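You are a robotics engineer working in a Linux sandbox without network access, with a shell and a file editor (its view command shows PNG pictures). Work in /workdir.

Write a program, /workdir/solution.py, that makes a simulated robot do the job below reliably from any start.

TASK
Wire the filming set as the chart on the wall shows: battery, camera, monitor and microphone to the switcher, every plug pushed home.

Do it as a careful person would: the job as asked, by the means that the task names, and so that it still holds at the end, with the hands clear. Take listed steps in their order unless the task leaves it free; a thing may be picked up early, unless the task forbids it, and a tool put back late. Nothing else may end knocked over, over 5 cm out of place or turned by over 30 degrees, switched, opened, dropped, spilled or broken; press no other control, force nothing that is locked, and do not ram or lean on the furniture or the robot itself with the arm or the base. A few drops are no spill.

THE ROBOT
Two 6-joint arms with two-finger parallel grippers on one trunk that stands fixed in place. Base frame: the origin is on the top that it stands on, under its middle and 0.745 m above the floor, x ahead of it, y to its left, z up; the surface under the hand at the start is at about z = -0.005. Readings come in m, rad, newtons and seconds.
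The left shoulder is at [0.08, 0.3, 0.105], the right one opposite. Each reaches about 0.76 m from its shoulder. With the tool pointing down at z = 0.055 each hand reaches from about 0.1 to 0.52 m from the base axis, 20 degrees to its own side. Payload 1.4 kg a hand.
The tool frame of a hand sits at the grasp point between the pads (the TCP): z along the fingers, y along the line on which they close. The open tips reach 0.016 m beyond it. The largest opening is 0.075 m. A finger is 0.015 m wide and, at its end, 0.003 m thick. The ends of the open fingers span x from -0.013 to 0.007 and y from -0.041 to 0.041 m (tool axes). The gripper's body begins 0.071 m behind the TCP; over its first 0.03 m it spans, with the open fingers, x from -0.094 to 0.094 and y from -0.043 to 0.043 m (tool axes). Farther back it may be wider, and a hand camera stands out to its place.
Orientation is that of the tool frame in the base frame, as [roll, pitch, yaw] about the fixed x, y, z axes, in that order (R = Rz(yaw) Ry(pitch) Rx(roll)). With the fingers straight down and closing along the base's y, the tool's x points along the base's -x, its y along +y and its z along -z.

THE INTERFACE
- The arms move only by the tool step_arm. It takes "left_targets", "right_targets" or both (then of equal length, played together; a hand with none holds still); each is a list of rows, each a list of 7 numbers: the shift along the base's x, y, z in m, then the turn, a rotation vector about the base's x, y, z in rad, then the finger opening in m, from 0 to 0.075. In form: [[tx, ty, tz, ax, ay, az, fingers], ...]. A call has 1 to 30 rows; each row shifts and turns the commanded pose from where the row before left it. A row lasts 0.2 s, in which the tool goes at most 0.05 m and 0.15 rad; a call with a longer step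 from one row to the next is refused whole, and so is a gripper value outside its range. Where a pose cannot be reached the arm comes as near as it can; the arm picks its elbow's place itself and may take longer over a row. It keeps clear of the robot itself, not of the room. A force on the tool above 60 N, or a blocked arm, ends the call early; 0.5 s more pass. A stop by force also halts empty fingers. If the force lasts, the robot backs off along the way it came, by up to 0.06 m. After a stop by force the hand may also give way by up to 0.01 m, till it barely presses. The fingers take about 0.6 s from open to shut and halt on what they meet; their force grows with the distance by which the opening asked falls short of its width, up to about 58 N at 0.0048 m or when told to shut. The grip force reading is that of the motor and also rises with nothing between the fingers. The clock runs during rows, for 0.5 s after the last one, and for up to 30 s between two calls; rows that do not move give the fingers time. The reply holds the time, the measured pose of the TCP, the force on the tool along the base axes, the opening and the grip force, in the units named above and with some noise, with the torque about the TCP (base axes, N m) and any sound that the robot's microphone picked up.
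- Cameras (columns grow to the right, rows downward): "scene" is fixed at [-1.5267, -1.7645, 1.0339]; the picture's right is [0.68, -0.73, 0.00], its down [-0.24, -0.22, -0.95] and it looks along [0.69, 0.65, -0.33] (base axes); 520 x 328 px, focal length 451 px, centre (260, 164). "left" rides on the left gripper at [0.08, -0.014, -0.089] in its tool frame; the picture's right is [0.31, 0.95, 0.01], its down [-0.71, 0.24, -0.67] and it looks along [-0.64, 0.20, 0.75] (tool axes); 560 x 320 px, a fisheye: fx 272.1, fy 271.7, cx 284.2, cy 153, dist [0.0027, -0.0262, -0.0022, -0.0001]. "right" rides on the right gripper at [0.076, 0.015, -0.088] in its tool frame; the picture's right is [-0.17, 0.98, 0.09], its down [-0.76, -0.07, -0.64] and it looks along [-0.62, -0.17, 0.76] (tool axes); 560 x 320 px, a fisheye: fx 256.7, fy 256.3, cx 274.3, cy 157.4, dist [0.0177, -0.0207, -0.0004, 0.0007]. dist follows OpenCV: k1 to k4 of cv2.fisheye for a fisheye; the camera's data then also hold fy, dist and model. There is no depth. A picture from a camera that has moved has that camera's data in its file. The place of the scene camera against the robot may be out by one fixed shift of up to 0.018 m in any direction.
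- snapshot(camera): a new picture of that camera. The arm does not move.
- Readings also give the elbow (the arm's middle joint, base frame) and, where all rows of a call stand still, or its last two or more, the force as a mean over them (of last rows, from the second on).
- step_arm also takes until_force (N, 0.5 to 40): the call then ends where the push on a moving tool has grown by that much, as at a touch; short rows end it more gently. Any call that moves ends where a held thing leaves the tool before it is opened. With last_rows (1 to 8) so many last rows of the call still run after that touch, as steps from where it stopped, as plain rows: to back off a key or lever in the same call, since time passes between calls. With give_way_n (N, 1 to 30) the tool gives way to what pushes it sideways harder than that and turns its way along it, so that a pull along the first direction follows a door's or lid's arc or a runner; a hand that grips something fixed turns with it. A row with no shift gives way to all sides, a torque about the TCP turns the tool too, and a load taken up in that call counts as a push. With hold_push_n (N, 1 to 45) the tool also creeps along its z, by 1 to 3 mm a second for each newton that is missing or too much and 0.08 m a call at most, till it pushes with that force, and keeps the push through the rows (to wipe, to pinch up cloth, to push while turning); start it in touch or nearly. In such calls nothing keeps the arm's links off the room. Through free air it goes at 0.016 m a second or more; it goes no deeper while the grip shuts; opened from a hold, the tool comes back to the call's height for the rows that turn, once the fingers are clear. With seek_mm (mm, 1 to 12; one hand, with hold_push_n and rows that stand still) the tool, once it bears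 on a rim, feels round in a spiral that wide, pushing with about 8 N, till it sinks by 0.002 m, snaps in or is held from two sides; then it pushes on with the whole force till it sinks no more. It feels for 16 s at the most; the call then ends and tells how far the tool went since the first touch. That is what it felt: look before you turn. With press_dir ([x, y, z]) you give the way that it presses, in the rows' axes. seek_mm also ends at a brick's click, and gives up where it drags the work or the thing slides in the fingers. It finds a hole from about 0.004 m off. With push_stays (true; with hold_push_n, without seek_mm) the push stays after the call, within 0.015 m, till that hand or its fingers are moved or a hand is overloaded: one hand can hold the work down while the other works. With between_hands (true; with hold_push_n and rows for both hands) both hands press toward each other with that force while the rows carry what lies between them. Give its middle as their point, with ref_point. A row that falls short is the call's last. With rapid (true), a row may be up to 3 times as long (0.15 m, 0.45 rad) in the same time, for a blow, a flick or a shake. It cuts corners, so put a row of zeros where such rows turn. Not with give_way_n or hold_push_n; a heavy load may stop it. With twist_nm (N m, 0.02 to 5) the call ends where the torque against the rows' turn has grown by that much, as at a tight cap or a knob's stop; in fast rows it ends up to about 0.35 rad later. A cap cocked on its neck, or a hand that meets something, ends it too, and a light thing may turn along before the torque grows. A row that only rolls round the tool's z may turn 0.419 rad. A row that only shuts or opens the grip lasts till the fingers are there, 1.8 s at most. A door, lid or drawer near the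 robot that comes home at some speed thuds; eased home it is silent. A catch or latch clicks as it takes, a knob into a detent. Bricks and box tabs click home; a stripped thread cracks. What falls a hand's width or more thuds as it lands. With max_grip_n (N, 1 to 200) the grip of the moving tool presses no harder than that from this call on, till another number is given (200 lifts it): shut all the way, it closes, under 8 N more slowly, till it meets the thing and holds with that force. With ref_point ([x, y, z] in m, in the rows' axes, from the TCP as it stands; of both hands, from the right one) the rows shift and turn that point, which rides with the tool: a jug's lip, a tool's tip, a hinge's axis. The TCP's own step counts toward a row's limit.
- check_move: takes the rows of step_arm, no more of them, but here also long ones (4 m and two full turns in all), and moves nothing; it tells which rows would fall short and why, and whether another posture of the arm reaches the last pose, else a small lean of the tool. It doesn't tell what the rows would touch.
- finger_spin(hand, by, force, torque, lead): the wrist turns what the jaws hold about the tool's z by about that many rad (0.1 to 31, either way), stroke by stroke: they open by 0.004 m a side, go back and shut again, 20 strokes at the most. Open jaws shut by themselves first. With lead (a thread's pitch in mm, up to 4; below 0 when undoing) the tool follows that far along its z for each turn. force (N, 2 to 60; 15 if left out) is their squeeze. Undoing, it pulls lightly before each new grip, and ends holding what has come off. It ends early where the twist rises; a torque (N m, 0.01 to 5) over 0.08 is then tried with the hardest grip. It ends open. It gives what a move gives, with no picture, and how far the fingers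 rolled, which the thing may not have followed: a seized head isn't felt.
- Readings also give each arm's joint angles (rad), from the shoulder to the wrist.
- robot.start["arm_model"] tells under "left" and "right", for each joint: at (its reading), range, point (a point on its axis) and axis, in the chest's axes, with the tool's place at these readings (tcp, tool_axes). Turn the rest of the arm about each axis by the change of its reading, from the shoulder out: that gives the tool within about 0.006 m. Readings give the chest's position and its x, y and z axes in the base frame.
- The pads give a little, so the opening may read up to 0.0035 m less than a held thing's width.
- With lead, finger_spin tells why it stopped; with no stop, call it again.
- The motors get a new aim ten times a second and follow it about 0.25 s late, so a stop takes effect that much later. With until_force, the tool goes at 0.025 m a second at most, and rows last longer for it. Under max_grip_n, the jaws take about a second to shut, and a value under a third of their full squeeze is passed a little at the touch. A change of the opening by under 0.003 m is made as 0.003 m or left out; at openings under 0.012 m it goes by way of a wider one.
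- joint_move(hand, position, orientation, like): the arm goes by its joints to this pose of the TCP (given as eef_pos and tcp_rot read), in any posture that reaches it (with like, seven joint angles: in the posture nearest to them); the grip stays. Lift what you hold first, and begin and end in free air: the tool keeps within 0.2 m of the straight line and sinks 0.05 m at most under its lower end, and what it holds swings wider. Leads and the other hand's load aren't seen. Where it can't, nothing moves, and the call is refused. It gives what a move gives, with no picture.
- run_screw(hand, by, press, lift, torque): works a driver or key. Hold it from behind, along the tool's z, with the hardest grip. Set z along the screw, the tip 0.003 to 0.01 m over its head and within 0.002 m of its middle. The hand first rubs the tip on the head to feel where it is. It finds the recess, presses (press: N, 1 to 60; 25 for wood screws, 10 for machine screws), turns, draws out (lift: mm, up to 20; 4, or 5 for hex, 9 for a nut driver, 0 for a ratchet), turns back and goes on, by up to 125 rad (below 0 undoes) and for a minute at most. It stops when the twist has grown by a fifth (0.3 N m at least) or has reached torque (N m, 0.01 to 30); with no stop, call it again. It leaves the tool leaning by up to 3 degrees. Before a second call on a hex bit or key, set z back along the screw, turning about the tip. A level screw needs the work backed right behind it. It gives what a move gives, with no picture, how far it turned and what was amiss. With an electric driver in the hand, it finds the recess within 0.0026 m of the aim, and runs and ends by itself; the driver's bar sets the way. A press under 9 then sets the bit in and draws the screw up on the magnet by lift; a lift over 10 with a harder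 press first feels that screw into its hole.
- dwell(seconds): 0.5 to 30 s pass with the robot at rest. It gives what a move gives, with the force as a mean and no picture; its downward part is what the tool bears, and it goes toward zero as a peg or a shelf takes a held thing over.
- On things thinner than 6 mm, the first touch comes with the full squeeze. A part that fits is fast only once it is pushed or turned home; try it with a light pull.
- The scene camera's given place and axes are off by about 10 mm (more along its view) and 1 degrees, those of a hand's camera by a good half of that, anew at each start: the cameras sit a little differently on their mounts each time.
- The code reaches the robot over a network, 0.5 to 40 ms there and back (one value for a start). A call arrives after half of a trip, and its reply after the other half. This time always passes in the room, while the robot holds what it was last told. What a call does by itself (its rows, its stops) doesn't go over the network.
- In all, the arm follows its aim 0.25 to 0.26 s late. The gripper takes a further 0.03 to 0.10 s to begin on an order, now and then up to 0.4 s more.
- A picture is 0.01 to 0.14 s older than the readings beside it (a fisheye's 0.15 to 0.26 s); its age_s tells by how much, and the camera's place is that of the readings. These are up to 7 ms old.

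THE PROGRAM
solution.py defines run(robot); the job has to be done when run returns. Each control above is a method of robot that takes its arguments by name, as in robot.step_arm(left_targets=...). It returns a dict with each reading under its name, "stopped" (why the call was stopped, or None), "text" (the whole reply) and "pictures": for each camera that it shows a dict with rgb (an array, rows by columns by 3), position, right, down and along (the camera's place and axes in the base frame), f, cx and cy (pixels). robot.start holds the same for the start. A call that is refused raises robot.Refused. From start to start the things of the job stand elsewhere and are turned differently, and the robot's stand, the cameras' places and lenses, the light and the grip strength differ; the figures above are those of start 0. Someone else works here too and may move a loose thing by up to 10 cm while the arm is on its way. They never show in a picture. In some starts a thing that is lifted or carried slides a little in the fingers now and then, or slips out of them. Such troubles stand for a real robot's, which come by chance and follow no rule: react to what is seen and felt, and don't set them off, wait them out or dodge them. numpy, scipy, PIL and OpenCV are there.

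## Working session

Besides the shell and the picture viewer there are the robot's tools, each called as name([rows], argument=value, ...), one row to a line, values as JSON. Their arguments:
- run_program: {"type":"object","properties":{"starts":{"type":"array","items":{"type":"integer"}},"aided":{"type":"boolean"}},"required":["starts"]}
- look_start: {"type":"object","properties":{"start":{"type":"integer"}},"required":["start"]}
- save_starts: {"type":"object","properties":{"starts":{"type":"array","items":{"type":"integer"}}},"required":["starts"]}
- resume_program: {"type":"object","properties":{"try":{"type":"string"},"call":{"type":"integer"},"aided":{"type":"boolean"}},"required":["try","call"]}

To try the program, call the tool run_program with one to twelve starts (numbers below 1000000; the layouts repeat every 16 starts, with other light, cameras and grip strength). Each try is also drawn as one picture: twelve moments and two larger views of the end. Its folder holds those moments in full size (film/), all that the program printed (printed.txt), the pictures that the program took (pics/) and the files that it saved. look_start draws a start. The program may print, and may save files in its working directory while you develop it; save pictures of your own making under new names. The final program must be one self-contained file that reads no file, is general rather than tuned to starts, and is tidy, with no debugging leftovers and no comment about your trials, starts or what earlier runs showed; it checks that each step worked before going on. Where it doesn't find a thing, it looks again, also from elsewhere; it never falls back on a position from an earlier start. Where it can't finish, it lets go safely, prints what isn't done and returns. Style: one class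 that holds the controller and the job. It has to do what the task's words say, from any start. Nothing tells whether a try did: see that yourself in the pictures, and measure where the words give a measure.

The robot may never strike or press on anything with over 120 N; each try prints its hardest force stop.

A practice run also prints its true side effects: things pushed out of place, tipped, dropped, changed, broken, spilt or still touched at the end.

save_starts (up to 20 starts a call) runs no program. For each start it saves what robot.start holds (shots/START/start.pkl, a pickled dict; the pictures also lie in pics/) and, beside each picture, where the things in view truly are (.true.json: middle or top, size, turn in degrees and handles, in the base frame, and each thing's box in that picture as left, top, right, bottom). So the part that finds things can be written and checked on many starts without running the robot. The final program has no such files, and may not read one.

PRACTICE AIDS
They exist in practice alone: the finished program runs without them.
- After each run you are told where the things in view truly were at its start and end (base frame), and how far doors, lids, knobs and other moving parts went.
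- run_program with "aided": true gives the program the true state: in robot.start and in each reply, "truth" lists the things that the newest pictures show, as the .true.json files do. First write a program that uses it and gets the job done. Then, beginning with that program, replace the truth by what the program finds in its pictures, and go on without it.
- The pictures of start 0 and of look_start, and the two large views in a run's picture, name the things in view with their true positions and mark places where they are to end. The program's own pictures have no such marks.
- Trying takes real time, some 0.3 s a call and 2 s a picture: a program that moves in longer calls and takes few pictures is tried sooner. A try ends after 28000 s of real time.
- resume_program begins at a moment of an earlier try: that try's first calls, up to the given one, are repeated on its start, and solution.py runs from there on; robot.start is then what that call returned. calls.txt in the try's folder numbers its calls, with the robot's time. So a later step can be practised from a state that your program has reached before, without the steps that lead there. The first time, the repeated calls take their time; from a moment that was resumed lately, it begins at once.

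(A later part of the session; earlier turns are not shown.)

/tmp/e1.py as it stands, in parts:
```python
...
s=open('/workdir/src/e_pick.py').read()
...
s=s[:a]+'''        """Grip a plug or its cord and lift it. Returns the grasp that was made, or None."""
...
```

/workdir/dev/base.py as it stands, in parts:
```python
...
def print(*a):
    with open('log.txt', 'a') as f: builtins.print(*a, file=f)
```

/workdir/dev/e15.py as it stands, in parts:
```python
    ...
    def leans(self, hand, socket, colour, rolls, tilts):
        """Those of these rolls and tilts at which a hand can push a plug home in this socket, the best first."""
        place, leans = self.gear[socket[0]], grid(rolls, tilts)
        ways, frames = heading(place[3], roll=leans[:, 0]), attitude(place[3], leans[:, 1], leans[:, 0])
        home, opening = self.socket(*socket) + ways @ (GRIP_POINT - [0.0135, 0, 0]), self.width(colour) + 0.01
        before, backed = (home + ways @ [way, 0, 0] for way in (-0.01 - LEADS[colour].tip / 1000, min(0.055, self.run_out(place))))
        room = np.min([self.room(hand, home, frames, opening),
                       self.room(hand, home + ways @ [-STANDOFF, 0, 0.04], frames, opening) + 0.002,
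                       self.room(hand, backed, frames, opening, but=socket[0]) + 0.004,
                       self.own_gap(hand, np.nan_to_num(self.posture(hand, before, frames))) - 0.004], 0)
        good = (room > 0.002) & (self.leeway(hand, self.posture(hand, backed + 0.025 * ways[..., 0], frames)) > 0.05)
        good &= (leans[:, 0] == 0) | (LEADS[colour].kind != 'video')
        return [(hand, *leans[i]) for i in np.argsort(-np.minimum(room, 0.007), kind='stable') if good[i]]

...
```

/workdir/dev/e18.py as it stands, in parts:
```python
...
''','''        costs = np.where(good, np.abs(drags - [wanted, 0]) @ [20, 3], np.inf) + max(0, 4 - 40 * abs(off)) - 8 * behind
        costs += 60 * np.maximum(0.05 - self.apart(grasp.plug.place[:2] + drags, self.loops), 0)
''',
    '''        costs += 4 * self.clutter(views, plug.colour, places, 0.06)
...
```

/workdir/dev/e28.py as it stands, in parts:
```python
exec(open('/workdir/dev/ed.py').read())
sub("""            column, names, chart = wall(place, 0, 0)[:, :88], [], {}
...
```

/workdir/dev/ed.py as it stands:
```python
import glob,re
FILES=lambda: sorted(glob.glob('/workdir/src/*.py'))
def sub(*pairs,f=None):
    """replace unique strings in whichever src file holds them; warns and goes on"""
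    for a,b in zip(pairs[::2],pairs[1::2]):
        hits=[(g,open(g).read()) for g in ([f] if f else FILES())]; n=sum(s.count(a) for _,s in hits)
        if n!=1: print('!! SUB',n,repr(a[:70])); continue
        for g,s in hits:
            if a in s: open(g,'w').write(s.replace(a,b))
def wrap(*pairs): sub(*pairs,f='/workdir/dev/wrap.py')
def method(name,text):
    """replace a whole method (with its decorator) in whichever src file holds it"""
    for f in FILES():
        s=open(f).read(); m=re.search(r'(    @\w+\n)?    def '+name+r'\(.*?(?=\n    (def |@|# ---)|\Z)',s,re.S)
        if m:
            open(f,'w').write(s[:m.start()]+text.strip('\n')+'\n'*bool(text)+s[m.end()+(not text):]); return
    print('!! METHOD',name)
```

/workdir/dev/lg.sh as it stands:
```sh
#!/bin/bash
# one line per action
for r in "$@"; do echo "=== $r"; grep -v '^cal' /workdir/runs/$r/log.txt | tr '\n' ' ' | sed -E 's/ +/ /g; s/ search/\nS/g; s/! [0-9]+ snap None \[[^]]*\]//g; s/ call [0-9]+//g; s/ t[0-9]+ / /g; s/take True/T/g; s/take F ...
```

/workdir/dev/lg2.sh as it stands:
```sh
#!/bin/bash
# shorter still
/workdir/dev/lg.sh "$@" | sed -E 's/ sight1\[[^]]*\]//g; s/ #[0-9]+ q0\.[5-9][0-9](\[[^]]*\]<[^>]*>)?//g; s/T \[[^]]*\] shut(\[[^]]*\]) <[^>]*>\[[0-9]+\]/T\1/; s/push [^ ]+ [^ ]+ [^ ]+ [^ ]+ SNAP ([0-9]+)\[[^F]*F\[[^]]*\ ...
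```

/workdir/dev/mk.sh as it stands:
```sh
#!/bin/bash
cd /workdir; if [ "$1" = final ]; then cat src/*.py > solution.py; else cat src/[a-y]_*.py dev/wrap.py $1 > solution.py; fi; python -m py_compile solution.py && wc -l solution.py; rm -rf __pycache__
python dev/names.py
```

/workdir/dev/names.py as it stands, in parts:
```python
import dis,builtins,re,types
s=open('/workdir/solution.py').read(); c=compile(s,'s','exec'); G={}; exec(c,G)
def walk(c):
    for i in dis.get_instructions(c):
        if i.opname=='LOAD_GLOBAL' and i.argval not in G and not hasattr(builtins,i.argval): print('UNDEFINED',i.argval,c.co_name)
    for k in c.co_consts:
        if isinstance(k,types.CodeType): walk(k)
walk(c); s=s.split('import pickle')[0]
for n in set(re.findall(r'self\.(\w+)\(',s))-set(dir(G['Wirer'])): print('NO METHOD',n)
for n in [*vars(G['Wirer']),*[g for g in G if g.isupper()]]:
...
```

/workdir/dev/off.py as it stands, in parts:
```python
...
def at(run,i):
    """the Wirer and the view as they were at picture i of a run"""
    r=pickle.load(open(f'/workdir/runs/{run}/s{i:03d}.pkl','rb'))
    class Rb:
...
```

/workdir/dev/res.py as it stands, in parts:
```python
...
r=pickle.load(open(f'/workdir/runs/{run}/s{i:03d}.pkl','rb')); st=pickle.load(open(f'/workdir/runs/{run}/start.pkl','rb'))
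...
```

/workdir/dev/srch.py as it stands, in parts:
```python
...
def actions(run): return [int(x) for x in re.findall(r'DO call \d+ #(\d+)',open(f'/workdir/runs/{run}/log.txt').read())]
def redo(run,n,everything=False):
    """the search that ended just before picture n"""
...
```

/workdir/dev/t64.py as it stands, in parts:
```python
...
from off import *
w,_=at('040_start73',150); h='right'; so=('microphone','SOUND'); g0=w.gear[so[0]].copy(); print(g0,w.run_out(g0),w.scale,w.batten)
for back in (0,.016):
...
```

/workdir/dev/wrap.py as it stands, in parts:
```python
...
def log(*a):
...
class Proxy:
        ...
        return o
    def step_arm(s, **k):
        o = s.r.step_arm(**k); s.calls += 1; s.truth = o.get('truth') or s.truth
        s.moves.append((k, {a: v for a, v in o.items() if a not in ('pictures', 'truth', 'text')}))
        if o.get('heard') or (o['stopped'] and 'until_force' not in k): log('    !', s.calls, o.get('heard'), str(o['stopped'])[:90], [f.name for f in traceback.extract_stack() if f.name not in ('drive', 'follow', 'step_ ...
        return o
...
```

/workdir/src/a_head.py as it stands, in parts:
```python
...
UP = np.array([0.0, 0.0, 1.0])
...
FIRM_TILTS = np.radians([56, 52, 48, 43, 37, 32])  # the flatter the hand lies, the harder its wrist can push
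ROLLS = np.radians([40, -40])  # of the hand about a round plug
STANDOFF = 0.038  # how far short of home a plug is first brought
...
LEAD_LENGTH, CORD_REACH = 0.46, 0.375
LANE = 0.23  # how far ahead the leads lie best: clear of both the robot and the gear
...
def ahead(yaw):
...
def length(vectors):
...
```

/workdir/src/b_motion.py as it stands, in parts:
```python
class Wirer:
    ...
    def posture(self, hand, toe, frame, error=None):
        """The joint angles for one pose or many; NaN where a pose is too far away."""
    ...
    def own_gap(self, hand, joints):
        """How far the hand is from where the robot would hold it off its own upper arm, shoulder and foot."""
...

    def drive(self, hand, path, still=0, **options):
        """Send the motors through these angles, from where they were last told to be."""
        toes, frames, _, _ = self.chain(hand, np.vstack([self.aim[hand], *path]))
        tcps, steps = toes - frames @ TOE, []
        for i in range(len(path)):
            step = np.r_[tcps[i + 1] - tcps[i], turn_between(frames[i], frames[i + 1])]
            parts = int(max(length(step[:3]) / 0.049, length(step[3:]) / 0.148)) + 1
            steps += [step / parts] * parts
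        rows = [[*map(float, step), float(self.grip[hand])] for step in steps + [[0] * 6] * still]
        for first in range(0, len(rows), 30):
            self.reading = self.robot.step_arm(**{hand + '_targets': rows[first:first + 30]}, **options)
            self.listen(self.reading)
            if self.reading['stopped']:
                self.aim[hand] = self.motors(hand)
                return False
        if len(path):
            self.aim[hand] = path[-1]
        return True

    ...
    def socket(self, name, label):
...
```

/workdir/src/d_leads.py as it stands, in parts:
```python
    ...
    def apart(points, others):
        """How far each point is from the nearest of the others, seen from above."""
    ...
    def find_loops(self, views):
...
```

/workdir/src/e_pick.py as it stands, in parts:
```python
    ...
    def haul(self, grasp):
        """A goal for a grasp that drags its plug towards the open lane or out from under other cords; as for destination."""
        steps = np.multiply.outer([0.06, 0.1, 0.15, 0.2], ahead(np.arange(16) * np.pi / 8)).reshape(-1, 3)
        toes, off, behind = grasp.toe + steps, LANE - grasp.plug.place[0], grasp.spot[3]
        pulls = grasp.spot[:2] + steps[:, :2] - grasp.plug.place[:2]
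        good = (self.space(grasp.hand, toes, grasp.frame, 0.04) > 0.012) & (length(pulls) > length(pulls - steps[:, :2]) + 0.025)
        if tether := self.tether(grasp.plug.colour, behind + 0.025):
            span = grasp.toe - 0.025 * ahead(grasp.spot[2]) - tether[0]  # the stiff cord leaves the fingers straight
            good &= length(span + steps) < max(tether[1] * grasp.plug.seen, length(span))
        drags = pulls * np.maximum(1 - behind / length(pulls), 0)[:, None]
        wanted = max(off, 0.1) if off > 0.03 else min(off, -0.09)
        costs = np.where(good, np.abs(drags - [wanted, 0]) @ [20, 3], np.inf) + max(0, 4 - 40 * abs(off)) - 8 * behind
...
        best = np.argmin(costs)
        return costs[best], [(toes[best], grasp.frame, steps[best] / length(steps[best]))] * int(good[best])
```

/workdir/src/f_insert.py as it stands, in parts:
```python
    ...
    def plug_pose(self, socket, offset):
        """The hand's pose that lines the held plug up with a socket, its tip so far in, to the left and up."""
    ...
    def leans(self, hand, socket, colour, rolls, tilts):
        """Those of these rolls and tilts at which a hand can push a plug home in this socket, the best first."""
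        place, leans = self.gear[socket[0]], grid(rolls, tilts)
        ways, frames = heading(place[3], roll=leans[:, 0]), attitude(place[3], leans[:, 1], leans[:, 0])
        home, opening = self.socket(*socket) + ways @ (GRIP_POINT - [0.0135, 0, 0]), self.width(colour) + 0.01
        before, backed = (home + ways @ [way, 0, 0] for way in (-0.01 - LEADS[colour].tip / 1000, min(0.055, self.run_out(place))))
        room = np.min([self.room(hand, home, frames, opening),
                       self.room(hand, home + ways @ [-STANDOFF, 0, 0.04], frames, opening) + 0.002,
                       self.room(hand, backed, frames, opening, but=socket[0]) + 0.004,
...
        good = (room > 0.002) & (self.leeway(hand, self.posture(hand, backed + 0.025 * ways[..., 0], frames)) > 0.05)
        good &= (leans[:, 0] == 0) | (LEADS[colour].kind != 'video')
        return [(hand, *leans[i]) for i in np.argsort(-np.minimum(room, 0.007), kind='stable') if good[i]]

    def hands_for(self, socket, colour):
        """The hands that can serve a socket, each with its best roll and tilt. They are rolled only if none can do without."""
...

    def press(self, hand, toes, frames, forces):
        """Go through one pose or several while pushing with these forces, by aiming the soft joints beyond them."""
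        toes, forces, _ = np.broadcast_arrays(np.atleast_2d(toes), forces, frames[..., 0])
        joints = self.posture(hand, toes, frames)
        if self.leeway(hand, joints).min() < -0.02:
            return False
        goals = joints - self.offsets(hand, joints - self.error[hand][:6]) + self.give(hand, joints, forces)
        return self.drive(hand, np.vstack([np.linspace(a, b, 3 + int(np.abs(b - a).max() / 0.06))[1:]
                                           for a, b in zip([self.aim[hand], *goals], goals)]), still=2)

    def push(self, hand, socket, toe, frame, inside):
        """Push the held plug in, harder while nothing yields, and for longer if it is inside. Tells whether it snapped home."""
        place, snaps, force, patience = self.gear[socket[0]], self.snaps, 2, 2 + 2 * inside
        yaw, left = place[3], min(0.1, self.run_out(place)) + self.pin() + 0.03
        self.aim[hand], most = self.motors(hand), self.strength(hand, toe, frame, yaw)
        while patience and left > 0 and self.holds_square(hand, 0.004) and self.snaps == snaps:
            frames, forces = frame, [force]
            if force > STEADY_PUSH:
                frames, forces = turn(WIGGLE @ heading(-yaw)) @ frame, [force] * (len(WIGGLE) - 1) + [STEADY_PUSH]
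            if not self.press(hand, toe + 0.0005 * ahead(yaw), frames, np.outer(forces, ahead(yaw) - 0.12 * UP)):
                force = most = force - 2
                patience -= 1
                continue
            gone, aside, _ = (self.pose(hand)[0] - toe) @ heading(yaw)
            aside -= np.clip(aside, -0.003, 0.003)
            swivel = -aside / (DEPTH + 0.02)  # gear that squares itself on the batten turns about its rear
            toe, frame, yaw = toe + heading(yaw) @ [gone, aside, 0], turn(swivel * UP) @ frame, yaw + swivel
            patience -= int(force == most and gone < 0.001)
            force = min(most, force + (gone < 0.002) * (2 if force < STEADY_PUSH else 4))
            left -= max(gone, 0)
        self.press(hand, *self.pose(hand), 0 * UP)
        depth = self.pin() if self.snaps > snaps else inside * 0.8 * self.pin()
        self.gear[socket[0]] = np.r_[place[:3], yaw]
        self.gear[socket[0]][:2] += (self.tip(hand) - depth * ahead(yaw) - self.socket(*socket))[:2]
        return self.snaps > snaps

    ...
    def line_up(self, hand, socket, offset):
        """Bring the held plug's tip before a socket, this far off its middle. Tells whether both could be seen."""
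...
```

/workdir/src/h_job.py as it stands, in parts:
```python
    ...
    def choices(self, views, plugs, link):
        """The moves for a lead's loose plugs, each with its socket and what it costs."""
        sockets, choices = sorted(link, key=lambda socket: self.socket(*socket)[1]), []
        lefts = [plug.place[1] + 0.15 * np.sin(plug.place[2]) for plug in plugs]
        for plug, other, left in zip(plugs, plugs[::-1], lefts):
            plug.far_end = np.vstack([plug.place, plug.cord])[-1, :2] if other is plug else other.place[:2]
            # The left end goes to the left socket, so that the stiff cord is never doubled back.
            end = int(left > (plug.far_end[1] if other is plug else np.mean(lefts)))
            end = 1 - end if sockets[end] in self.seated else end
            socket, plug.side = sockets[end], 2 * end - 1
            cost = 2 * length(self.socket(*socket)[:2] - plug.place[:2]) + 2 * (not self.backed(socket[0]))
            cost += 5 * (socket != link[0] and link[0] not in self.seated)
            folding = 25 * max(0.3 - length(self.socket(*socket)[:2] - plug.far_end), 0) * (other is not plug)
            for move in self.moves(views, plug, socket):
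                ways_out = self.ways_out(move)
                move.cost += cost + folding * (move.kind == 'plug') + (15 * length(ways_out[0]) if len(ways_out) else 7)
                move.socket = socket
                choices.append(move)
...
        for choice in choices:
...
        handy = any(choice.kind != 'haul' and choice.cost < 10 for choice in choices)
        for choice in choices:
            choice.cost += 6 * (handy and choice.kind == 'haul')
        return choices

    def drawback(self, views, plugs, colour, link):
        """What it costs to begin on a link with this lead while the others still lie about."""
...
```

```bash
cd /workdir && cat > dev/e29.py <<'E'
exec(open('/workdir/dev/ed.py').read())
sub("self.own_gap(hand, np.nan_to_num(self.posture(hand, before, frames))) - 0.004], 0)",
    "self.own_gap(hand, np.nan_to_num(self.posture(hand, before, frames))) / 6], 0)",
"""        costs += 60 * np.maximum(0.05 - self.apart(grasp.plug.place[:2] + drags, self.loops), 0)
""","""        costs += 40 * np.maximum(0.05 - self.apart(grasp.plug.place[:2] + drags, self.loops), 0)
        costs += 50 * np.maximum(0.1 - length(drags), 0)  # from a short drag the stiff cord springs back
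""",
"""        handy = any(choice.kind != 'haul' and choice.cost < 10 for choice in choices)
        for choice in choices:
            choice.cost += 6 * (handy and choice.kind == 'haul')
""","""        # An end that no hand can pick up is hauled out while the other end is still free, unless that one draws it along.
        stranded = [plug for plug in plugs if {choice.kind for choice in choices if choice.plug is plug} == {'haul'}]
        for choice in choices:
            choice.cost += 10 * any(plug is not choice.plug and length(self.socket(*choice.socket)[:2] - plug.place[:2]) < LEAD_LENGTH + 0.05
                                    for plug in stranded)
        handy = any(choice.kind != 'haul' and choice.cost < 10 for choice in choices)
        for choice in choices:
            choice.cost += 6 * (handy and choice.kind == 'haul')
""")
E
cp -r src keep/src040; python dev/e29.py; cd dev; OMP_NUM_THREADS=1 python t45.py "[('040_start57',108),('040_start57',115),('040_start57',155),('040_start73',90),('040_start73',97),('037_start41',87),('037_start25',78),('040_start73',133)]" 2>&1 | cut -c1-330
```

```text
040:57 108 | y haul mic l[131 -145 287 24]w0>234,-31 c6.7 | y plug MIC r[146 58 78 0]w0 c15.9 | y lay MIC r[146 58 78 0]w0>200,180 c18.2 || was right yellow [147 58] , MIC
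040:57 115 | y haul mic l[149 -220 -467 18]w0>257,-106 c7.5 || was left yellow [153 -201] cord20 haul [247 -154]
040:57 155 | y haul mic l[168 -225 254 16]w0>241,-146 c14.0 || was left yellow [168 -226] cord16 haul [263 -179]
040:73 90 | y haul mic l[145 -199 274 16]w0>283,-133 c6.5 | y plug MIC r[149 53 69 0]w0 c15.9 | y lay MIC l[149 53 69 0]w180>200,180 c18.2 || was right yellow [150 53] , MIC
040:73 97 | y haul mic l[133 -220 253 16]w0>136,-112 c6.7 || was left yellow [146 -182] cord20 haul [240 -136]
037:41 87 rmo21 ymi21 | r lay mon l[186 -91 227 0]w0>260,-259 c25.5 | y haul mic l[160 -214 -83 16]w0>297,-148 c26.7 | r lay mon l[212 -61 231 4]w0>236,-227 c26.9 || was right yellow [152 49] , MIC
037:25 78 rmo21 ymi21 | r lay mon r[180 -88 224 0]w180>260,-279 c25.4 | r lay mon r[211 -63 216 4]w180>238,-246 c26.8 | y haul mic l[155 -204 -84 16]w0>293,-138 c26.8 || was right yellow [147 56] , MIC
040:73 133 | y lay mic r[208 -364 -133 0]w180>230,-339 c5.7 | y haul mic r[208 -364 -133 0]w180>168,-458 c12.6 | y haul mic r[282 -239 -81 16]w180>141,-100 c15.0 || was 
```

```bash
cd /workdir/dev && cat > t65.py <<'E'
from srch import *
old={}; exec(''.join(open(f).read() for f in sorted(glob.glob('/workdir/keep/src040/[a-y]_*.py'))),old)
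for run in sorted(sum((glob.glob('/workdir/runs/%s*'%p) for p in sys.argv[1:]),[])):
    run=os.path.basename(run); S=[]
    for n,col,so in re.findall(r"DO call \d+ #(\d+) t\d+ \w+ (\w+) .*(\('.*'\)) cost",open(f'/workdir/runs/{run}/log.txt').read()):
        w,_=at(run,int(n)-1); so=eval(so); f=lambda L:' '.join('%s%.0f/%.0f'%(h[0],np.degrees(r),np.degrees(t)) for h,r,t in L)
        a=f(w.hands_for(so,col)); w.__class__=old['Wirer']; b=f(w.hands_for(so,col))
        if a!=b: S.append('%s %s: %s => %s'%(so[0][:3],so[1],b,a))
    if S: print(run,sorted(set(S)))
E
OMP_NUM_THREADS=1 python t65.py 037 038 039 040
cat > t66.py <<'E'
from srch import *
old={}; exec(''.join(open(f).read() for f in sorted(glob.glob('/workdir/keep/src040/[a-y]_*.py'))),old)
f=lambda c:'%s %s %s %s[%d %d %d]%s c%.1f'%(c.plug.colour[0],c.kind,c.socket[0][:3] if c.socket[0]!='switcher' else c.socket[1],c.hand[0],*c.plug.place[:2]*1e3,c.spot[3]*100.1,''.join('>%d,%d'%tuple(g[0][:2]*1e3) for g in c.goals),c.cost)
for run in sorted(sum((glob.glob('/workdir/runs/%s*'%p) for p in sys.argv[1:]),[])):
    run=os.path.basename(run)
    for n in actions(run):
        if len(at(run,n-1)[0].seated)%2: continue
        w,P,V,leads=redo(run,n)
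        if not V: continue
        w.find_loops(V); res=[]; memo={}
        for cls in (Wirer,old['Wirer']):
            w.__class__=cls; C=[]
            for c in leads:
                for l in leads[c]:
                    db=w.drawback(V,P,c,l)
                    for x in w.choices(V,P[c],l): x.cost+=db; C.append(x)
            res.append(f(min(C,key=lambda c:c.cost)) if C else '- -')
            if cls is Wirer and not any({x.kind for x in C if x.plug is p}=={'haul'} for c in leads for p in P[c]): break
        if len(res)>1: print(run,n,'same' if res[0].split('[')[0]==res[1].split('[')[0] else res[1]+' => '+res[0],flush=True)
E
(OMP_NUM_THREADS=1 timeout 560 python t66.py 038 > /tmp/a.txt 2>&1 &  OMP_NUM_THREADS=1 timeout 560 python t66.py 039 > /tmp/b.txt 2>&1; wait); cat /tmp/a.txt /tmp/b.txt | grep -v same; cat /tmp/a.txt /tmp/b.txt | grep same | cut -d' ' -f1 | uniq -c | tr '\n' ' '
```

```text
037_start25 ['mic SOUND: r40/37 => r40/32', 'mon VIDEO: r0/37 => r0/32']
037_start29 ['mic SOUND: r40/37 => r40/32']
037_start41 ['mic SOUND: r40/37 => r40/32', 'mon VIDEO: r0/37 => r0/32']
037_start45 ['mic SOUND: r0/32 => r40/32']
038_start48 ['mic SOUND: r40/37 => r40/32']
038_start52 ['mic SOUND: r40/37 => r40/32']
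038_start58 ['mic SOUND: r0/37 => r0/32']
039_start57 ['mic SOUND: r40/37 => r40/32', 'mon VIDEO: r0/37 => r0/32']
039_start59 ['mic SOUND: r0/37 => r0/32']
040_start57 ['mon VIDEO: r0/37 => r0/32']
040_start61 ['mic SOUND: r40/37 => r40/32']
040_start64 ['mic SOUND: r-40/32 => ']
040_start73 ['mic SOUND: r40/37 => r40/32', 'mon VIDEO: r0/37 => r0/32']
Still running in the background as job /tmp/bash_jobs.1000/e768a0892530 (pid 14401).
```

```bash
sleep 30; cat /tmp/bash_jobs.1000/e768a0892530/stdout | tail -n +14; cat /tmp/bash_jobs.1000/e768a0892530/rc; cd /workdir; dev/lg2.sh 040_start64 | grep -i "yellow\|STAND micro" | cut -c1-260
```

```text
038_start54 85 w lay 12 V r[232 -222 0]>230,-239 c20.2 => w haul bat l[429 162 16]>226,-121 c17.4
038_start55 63 r lay cam r[290 152 0]>350,60 c15.1 => w plug bat l[292 322 0] c15.6
039_start50 41 w haul bat l[241 243 0]>168,174 c18.7 => r plug mon r[236 -115 0] c23.2
039_start57 99 y plug MIC r[146 62 0] c5.9 => y haul mic l[149 -380 16]>289,-155 c6.6
039_start60 31 b plug mon r[393 -131 0] c22.4 => b haul cam l[352 265 14]>181,54 c26.4
      1 038_start54       2 038_start55       1 039_start50       4 039_start57       1 039_start60 0
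S #31 DO STAND microphone [-183 -341]<-15> [-146 -365]<0> shut[33.7] NO TRAVEL #31 right [369 -372 229] [229 -243 146] <35 -21 112 95 -28 102> at [369 -372 229] look_at ~ microphone [372 -368 -25] [401 -383 -10] LF mic1
S #110 y[236 278]<73>1.00 y[135 -167]<-92>0.96 left yellow [135 -167] <-92> <0 32> lay [320 -120]<-37> c3.6 T[12.6] -
S #112 y[318 -128]<-40>1.00 y[234 289]<75>0.99 LF batcam2 right yellow [318 -128] <-40> <0 32> microphone c0.8 T[12.6] ! 603 stopped in row 7 right hand: the arm was blocked [push, push, press, press] ! 604 stopped in row 12 right hand: the arm was blocked mea
S #122 y[178 10]<81>1.00 right yellow [178 10] <81> <0 37> MIC c0.9 T[12.6] SNAP24 SEATED END seated 8 calls 677 pics 125 t 1240 real 1923 
```

```bash
cd /workdir; sed -n '/search #112/,/search #122/p' runs/040_start64/log.txt | cut -c1-420; cat runs/040_start64/push.txt | tail -42 | head -30 | cut -c1-150
```

```text
 search #112 y[318 -128]<-40>1.00 y[234 289]<75>0.99
   LF batcam2
DO call 564 #114 t1048 right yellow [318 -128] <-40> way <0 32>  ('microphone', 'SOUND') cost 0.8
  take True [0.2 -1.0 -0.6] shut[12.6] <0 32>[32]
    ! 603 None stopped in row 7 (right hand): the arm was blocked; the commanded pose is now the measured ['push', 'push', 'press', 'press']
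    ! 604 None stopped in row 12 (right hand): the arm was blocked; the commanded pose is now the measure ['push', 'push', 'press', 'press']
    ROLL #115 q0.61 sight1[0.5 0.1 -0.2] #116 q0.62[-2.0 -0.5 2.7]<0 -2> push [-5.9 0.6 -0.1]<-2 0>  30[46.0 8.6 0.2][24.0 -0.5 0.9]<-1 0>F[-1 1 1]
      ~ microphone [401 -383 -10] [421 -383 -13]
    after  sight1[-29.4 1.1 -0.5] sight1[3.4 -0.0 0.1] [26.0 -1.1 -1.8] true [24.0 -0.5 0.9]<-1 0>
      ~ microphone [421 -383 -13] [395 -369 -15]
    after  sight1[-23.4 -0.0 0.3] sight1[2.4 0.1 0.0] [25.3 -0.0 0.8] true [23.3 -0.8 0.6]<-2 1>
    ! 630 snap None ['push', 'push', 'press', 'press']
    push [23.3 -0.8 0.6]<-2 1> SNAP 35[33.0 12.2 0.8][27.8 -0.4 0.6]<-2 1>F[-10 1 -2]
  ==> SEATED
      ~ microphone [395 -369 -15] [420 -371 -19]
 search #122 y[178 10]<81>1.00
  631
  [0.0 0.0 0.0] true[23.3 -0.8 0.6]<-2 1>
  2[1.2 -0.0 -0.1][23.3 -0.8 0.6]<-2 1>F[3 0 -2]
  4[1.7 -0.2 -0.1][23.3 -0.8 0.6]<-2 1>F[2 -0 -2]
  6[1.8 0.6 0.2][23.3 -0.8 0.6]<-2 1>F[-2 0 -2]
  8[2.0 0.2 0.3][23.3 -0.8 0.6]<-2 1>F[-3 0 -0]
  10[2.1 1.0 0.4][23.3 -0.8 0.6]<-2 1>F[-3 0 -2]
  12[2.7 0.5 0.7][23.3 -0.8 0.6]<-2 1>F[-7 0 -3]
  14[2.8 1.5 0.8][23.3 -0.8 0.6]<-2 1>F[-7 -0 -3]
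  16[3.0 1.2 0.9][23.3 -0.8 0.6]<-2 1>F[-10 -1 -0]
  18[6.0 3.5 0.6][24.0 -1.0 0.6]<0 1>F[-12 0 -0]
  18[9.1 5.3 0.4][23.7 -0.6 0.6]<-1 1>F[-10 -1 -4]
  18[12.4 6.1 0.6][23.7 -0.6 0.6]<-1 1>F[-12 1 -2]
  18[17.4 8.0 0.1][24.4 -0.7 0.6]<-1 1>F[-10 2 -2]
  18[22.7 10.9 0.2][23.7 -0.1 0.6]<-1 1>F[-11 1 -2]
  18[27.3 14.1 0.5][24.3 -0.1 0.6]<-1 1>F[-10 -0 -3]
  18[28.6 14.2 1.0][24.0 0.8 0.9]<-1 0>F[-13 1 -0]
  20[29.0 13.9 1.1][24.0 0.8 0.3]<-1 -1>F[-17 3 0]
  24[29.8 12.3 1.1][23.7 -0.7 0.9]<-2 0>F[-11 0 -6]
  28[30.3 12.3 0.8][25.6 -0.1 0.6]<-2 1>F[-12 0 -4]
  32[30.9 13.3 0.9][26.9 -1.3 0.6]<-1 1>F[-11 -0 -4]
  35[31.9 13.6 0.7][27.5 -0.1 0.6]<-1 1>F[-9 0 -5]
  35[33.0 12.2 0.8][27.8 -0.4 0.6]<-2 1>F[-10 1 -2]
  0[30.4 11.4 0.3][27.8 -0.4 0.9]<-2 0>F[4 -0 -3]
('switcher', 'MIC')
  674
  [-3.9 0.1 0.4] true[-3.3 -1.1 -0.4]<1 1>
  2[5.1 0.6 0.4][5.5 0.7 1.3]<1 2>F[-0 2 -0]
  2[8.8 0.7 0.3][8.6 0.3 1.3]<1 2>F[-0 1 1]
  2[10.4 0.3 -0.2][9.6 1.1 0.6]<2 1>F[-6 -0 4]
```

```bash
cd /workdir && cat > dev/e30.py <<'E'
exec(open('/workdir/dev/ed.py').read())
sub("""        room = np.min([self.room(hand, home, frames, opening),
""","""        own = self.own_gap(hand, np.nan_to_num(self.posture(hand, before, frames)))
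        room = np.min([own - 0.004, self.room(hand, home, frames, opening),
""",
""" + 0.004,
                       self.own_gap(hand, np.nan_to_num(self.posture(hand, before, frames))) / 6], 0)""", " + 0.004], 0)",
"np.argsort(-np.minimum(room, 0.007), kind='stable')","np.argsort(-np.minimum(room, own / 6).clip(0, 0.007), kind='stable')",
"""        # An end that no hand can pick up is hauled out while the other end is still free, unless that one draws it along.
        stranded = [plug for plug in plugs if {choice.kind for choice in choices if choice.plug is plug} == {'haul'}]
        for choice in choices:
            choice.cost += 10 * any(plug is not choice.plug and length(self.socket(*choice.socket)[:2] - plug.place[:2]) < LEAD_LENGTH + 0.05
                                    for plug in stranded)
""","""        # An end too near the robot to be picked up is hauled out while the other is still free, unless that draws it along.
        for plug in plugs:
            if plug.place[0] < LANE and {choice.kind for choice in choices if choice.plug is plug} == {'haul'}:
                for choice in choices:
                    drawn = length(self.socket(*choice.socket)[:2] - plug.place[:2]) > LEAD_LENGTH + 0.05
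                    choice.cost += 10 * (choice.plug is not plug and not drawn)
""")
E
python dev/e30.py; sed -i "s/at('040_start73',150)/at(sys.argv[1],int(sys.argv[2]))/" dev/t64.py; python dev/t64.py 040_start64 116
```

```text
[ 0.34 -0.37  0.04 -0.18] 0.028324897558216815 1.0299592728542724 [ 0.55 -0.04  0.26 -0.18]
20  | 34 114 -12  24 35 | 33 133  -5  33 29 | 22 139 -13  36 25 | 20 137 -16  37 23 | 25 130 -13  35 25 | 30 114 -10  31 27 | 34  99  -5  25 30 | 41  78  -5  15 38
26  | 20 100  -1  29 37 | 22 120  -1  32 30 | 11 128  -3  31 26 |  7 126  -3  32 24 | 12 119  -3  35 26 | 17 103  -1  35 29 | 23  87  -1  30 32 | 31  66  -0  19 39
32  |  8  87   5  28 39 | 12 107   4  27 32 |  2 116   6  26 27 | -3 115   7  27 26 |  1 107   6  30 28 |  5  91   4  32 30 | 11  75   4  34 34 | 21  55   5  24 40
37  | -2  76   9  24 40 |  2  95   9  22 34 | -3 106   3  21 28 | -8 105   0  23 27 | -6  96   6  25 30 | -2  81   9  27 32 |  2  65   9  30 36 | 12  46   9  24 40
43  |-13  63   4  17 40 | -7  82   7  16 37 | -9  95  -7  16 31 |-10  94 -10  18 29 |-10  83  -5  20 32 | -7  69   1  22 35 | -4  55   7  24 39 |  1  37  12  22 40
20  | 47 130 -13  26 35 | 46 149 -12  35 29 | 37 155 -13  39 25 | 35 153 -16  39 23 | 39 145 -13  36 25 | 43 129 -10  32 27 | 47 114  -5  27 30 | 49  93  -5  16 37
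26  | 34 117 -11  30 36 | 35 136  -1  34 30 | 26 144  -3  33 26 | 23 143  -3  34 24 | 27 134  -3  37 26 | 31 118  -1  38 28 | 36 102  -1  32 31 | 38  81  -0  21 38
32  | 21 103  -4  28 38 | 26 123   4  28 32 | 17 132   6  28 27 | 13 131   7  29 26 | 16 122   6  31 28 | 19 106   4  33 30 | 24  90   4  36 33 | 29  70   5  26 40
37  | 12  92   4  25 40 | 16 111   9  23 34 | 12 122   9  23 28 |  7 122   9  24 27 |  9 112   9  27 29 | 12  96   9  29 32 | 16  81   9  31 35 | 22  61   9  25 40
43  |  1  80  12  18 40 |  7  98  12  17 37 |  6 111   8  18 31 |  5 111   5  19 29 |  5  99   9  21 32 |  7  85  12  23 35 | 10  71  12  25 39 | 13  52  12  22 40
```

```bash
cd /workdir && cat > dev/e31.py <<'E'
exec(open('/workdir/dev/ed.py').read())
sub("ROLLS = np.radians([40, -40])","ROLLS = np.radians([40, -40, 55, -55])",
"        return [(hand, *leans[i]) for i in np.argsort(-np.minimum(room, own / 6).clip(0, 0.007), kind='stable') if good[i]]",
"""        costs = 0.004 * np.abs(leans[:, 0]) - np.minimum(room, own / 6).clip(0, 0.007)
        return [(hand, *leans[i]) for i in np.argsort(costs, kind='stable') if good[i]]""")
E
python dev/e31.py; cat > dev/body_frozen.py <<'E'
def body(w, p):
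    so = ('microphone', 'SOUND'); h = 'right'; f = p.step_arm; seen = set()
    def g(**k):
        c = p.r.check_move(right_targets=k['right_targets'])['text']; o = f(**k)
        new = [l[:200] for l in o['text'].split('\n') if l[:12] not in seen]; seen.update(l[:12] for l in new)
        log(p.calls, len(k['right_targets']), c[:130], '|', new if p.calls > 1 else '', np.round(np.array(o['right_eef_pos']) * 1e3, 1))
        return o
    p.step_arm = g
    log(w.line_up(h, so, np.zeros(3)))
    log(w.push(h, so, *w.plug_pose(so, np.zeros(3)), inside=False))
E
python dev/res.py 040_start73 149 dev/body_frozen.py
```

```text
1971 solution.py
picture at call 686
```

resume_program(try="040_start73", call=686, aided=true)

```text
start 73: the program ran to its end; ended at 1351 s after 74 calls; force stops 0; side effects: gear yellow lead b is still touched; picture: runs/042_start73/film.png
truly, at the start (base frame, m): yellow lead middle [0.141, -0.154, -0.005]; yellow plug middle [0.155, 0.069, -0.001], turned -19.0 degrees; yellow plug middle [0.145, -0.381, -0.001], turned 169.0 degrees; red lead middle [0.238, 0.115, -0.005]; red plug middle [0.271, 0.326, -0.001], turned -14.0 degrees; red plug middle [0.193, -0.082, -0.001], turned 125.0 degrees; white lead middle [0.264, -0.007, -0.005]; white plug middle [0.3, 0.21, -0.001], turned -11.0 degrees; white plug middle [0.251, -0.229, -0.001], turned 178.0 degrees; blue lead middle [0.318, -0.016, -0.005]; blue plug middle [0.402, 0.188, -0.001], turned -28.0 degrees; blue plug middle [0.273, -0.234, -0.001], turned 172.0 degrees; battery middle [0.512, 0.287, 0.071], turned -65.0 degrees; monitor middle [0.392, -0.303, 0.095], turned -105.0 degrees; small fountain tier middle [0.448, 0.389, 0.008], turned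 -82.0 degrees; microphone middle [0.299, -0.421, 0.104], turned -157.0 degrees
truly, at the end (base frame, m): yellow lead middle [0.238, -0.254, 0.022]; yellow plug middle [0.363, -0.136, 0.036], turned -105.0 degrees; yellow plug middle [0.283, -0.436, 0.036], turned -102.0 degrees; red lead middle [0.301, 0.08, 0.012]; red plug middle [0.427, 0.144, 0.036], turned -105.0 degrees; red plug middle [0.376, -0.048, 0.036], turned -106.0 degrees; white lead middle [0.318, 0.175, 0.012]; white plug middle [0.437, 0.26, 0.036], turned -101.0 degrees; white plug middle [0.399, 0.037, 0.036], turned -105.0 degrees; blue lead middle [0.236, -0.157, 0.011]; blue plug middle [0.365, -0.09, 0.035], turned -106.0 degrees; blue plug middle [0.313, -0.281, 0.035], turned -105.0 degrees; microphone middle [0.352, -0.453, 0.104], turned -104.0 degrees; monitor middle [0.393, -0.303, 0.095], turned -105.0 degrees; small fountain tier middle [0.448, 0.389, 0.008], turned -82.0 degrees; switcher middle [0.45, -0.09, 0.034], turned -105.0 degrees
```

```bash
cd /workdir && cut -c1-330 runs/042_start73/log.txt | awk 'NR<16 || NR%3==0' | head -30
```

```text
1 5 every row is in reach |  [ 204.3 -449.    72.4]
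3 3 every row is in reach | ['t: 1292.1'] [ 202.9 -424.4   43.1]
4 2 every row is in reach | ['t: 1293.0'] [ 203.  -423.1   43.8]
6 2 every row is in reach | ['t: 1294.8'] [ 207.2 -423.2   41. ]
7 2 every row is in reach | ['t: 1295.7'] [ 207.6 -423.3   40.1]
8 2 every row is in reach | ['t: 1296.6'] [ 210.8 -423.6   40.2]
9 2 every row is in reach | ['t: 1297.6'] [ 211.9 -424.3   41.3]
10 2 every row is in reach | ['t: 1298.5'] [ 210.7 -423.9   41.2]
11 2 every row is in reach | ['t: 1299.5'] [ 209.8 -423.9   40.5]
12 2 every row is in reach | ['t: 1300.4'] [ 210.3 -424.7   40.6]
True
13 4 every row is in reach | ['t: 1301.8'] [ 217.7 -427.8   41.1]
14 4 every row is in reach | ['t: 1303.1'] [ 221.2 -428.4   40.7]
15 4 every row is in reach | ['t: 1304.5'] [ 224.7 -428.5   39.9]
16 4 every row is in reach | ['t: 1305.8'] [ 227.5 -429.2   39.9]
19 4 every row is in reach | ['t: 1309.9'] [ 232.1 -430.3   40.1]
22 4 every row is in reach | ['t: 1314.0'] [ 239.2 -433.2   40.1]
25 4 every row is in reach | ['t: 1318.0'] [ 247.3 -435.3   39.9]
28 4 every row is in reach | ['t: 1322.0'] [ 249.7 -433.9   39.9]
31 4 every row is in reach | ['t: 1326.1'] [ 251.6 -432.9   39.8]
34 19 every row is in reach | ['t: 1335.8'] [ 254.2 -432.8   39.5]
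    ! 37 snap None ['push', 'press', 'press', 'g']
    #0 q0.63 sight1[-0.1 -0.9 -1.1] #1 q0.62[1.0 -0.1 2.8]<0 -3> push [-9.9 -0.8 1.1]<-1 -1> SNAP 32[48.4 -0.4 -1.8][30.4 1.1 1.4]<2 1>F[-12 1 -2]
```

```bash
cd /workdir && grep -n "def drive\|def press\|check_move" dev/wrap.py dev/mock.py; sed -n 60,100p dev/wrap.py | cut -c1-200 | grep -n -A4 "def press"
```

```text
dev/wrap.py:68:    def press_home(self, s):
dev/wrap.py:96:    def press(self, h, toe, frame, F):
9:    def press_home(self, s):
10-        self.target = s; self.td = self.gs = ''; r = super().press_home(s); self.target = None; log('  PRESS_HOME #%d' % self.n, s, r, self.td); return r
11-    def carry_out(self, c, V):
12-        log('DO call %d #%d t%.0f' % (self.robot.calls, self.n, self.reading['t']), c.hand, c.plug.colour, cm(c.spot[:2]), dg(c.spot[2]), 'way', dg(c.way), 'cord%.0f' % (c.spot[3] * 100) * c.on_cord +
13-        super().carry_out(c, V); log('  ==> STUCK' if c.socket in self.stuck else '  ==> SEATED' if c.socket in self.seated else '  ==> -')
--
37:    def press(self, h, toe, frame, F):
38-        r = super().press(h, toe, frame, F); self.tr.append('%.0f' % length(np.atleast_2d(F)[0, :2]) + mm(self.p0[1] @ (self.pose(h)[0] - self.p0[0])) + (self.rel(h) if self.target else '') + 'F' + cm
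39-def run(robot):
40-    w = Dev(Proxy(robot)); t = time.time()
41-    try: w.run()
```

```bash
cd /workdir && cat > dev/e32.py <<'E'
exec(open('/workdir/dev/ed.py').read())
sub('''    def drive(self, hand, path, still=0, **options):
        """Send the motors through these angles, from where they were last told to be."""
''','''    def drive(self, hand, path, still=0, wary=False, **options):
        """Send the motors on from their last aim through these angles; if wary, only where the robot's body isn't in the way."""
''',
'''        for first in range(0, len(rows), 30):
''','''        if wary and "robot's body" in self.robot.check_move(**{hand + '_targets': rows[:30]})['text']:
            return False
        for first in range(0, len(rows), 30):
''',
"def press(self, hand, toes, frames, forces):","def press(self, hand, toes, frames, forces, wary=False):",
"zip([self.aim[hand], *goals], goals)]), still=2)","zip([self.aim[hand], *goals], goals)]), still=2, wary=wary)",
"np.outer(forces, ahead(yaw) - 0.12 * UP)):","np.outer(forces, ahead(yaw) - 0.12 * UP), force < 5):")
wrap("def press(self, h, toe, frame, F):","def press(self, h, toe, frame, F, *a):","super().press(h, toe, frame, F)","super().press(h, toe, frame, F, *a)",
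"    def step_arm(s, **k):\n","""    def check_move(s, **k):
        o = s.r.check_move(**k); s.calls += 1
        if 'every row' not in o['text']: log('    ! check', s.calls, o['text'][:150])
        return o
    def step_arm(s, **k):
""")
E
python dev/e32.py; grep -n "def snapshot" dev/mock.py; sed -i "s/^\( *\)def snapshot(/\1def check_move(s, **k): return {'text': 'every row is in reach'}\n\1def snapshot(/" dev/mock.py; dev/mk.sh; grep -c check_move runs/042_start73/calls.txt; OMP_NUM_THREADS=1 timeout 500 python dev/mock.py 027_start6 60 8 2>&1 | tail -3 | cut -c1-200
```

```text
21:    def snapshot(s,camera):
1959 solution.py
36
 search #59 w[338 -262]<-110>0.98 w[431 172]<72>0.93 r[230 330]<114>1.02 r[248 -94]<-95>1.00 b[461 36]<-7>0.15 y[147 251]<120>0.96 y[153 -187]<-96>0.9
DO call 174 #59 t0 left blue [363 54] <-19> way <0 32> cord10? haul [155 57]<-180> cost 6.6
mock took 118 s
```

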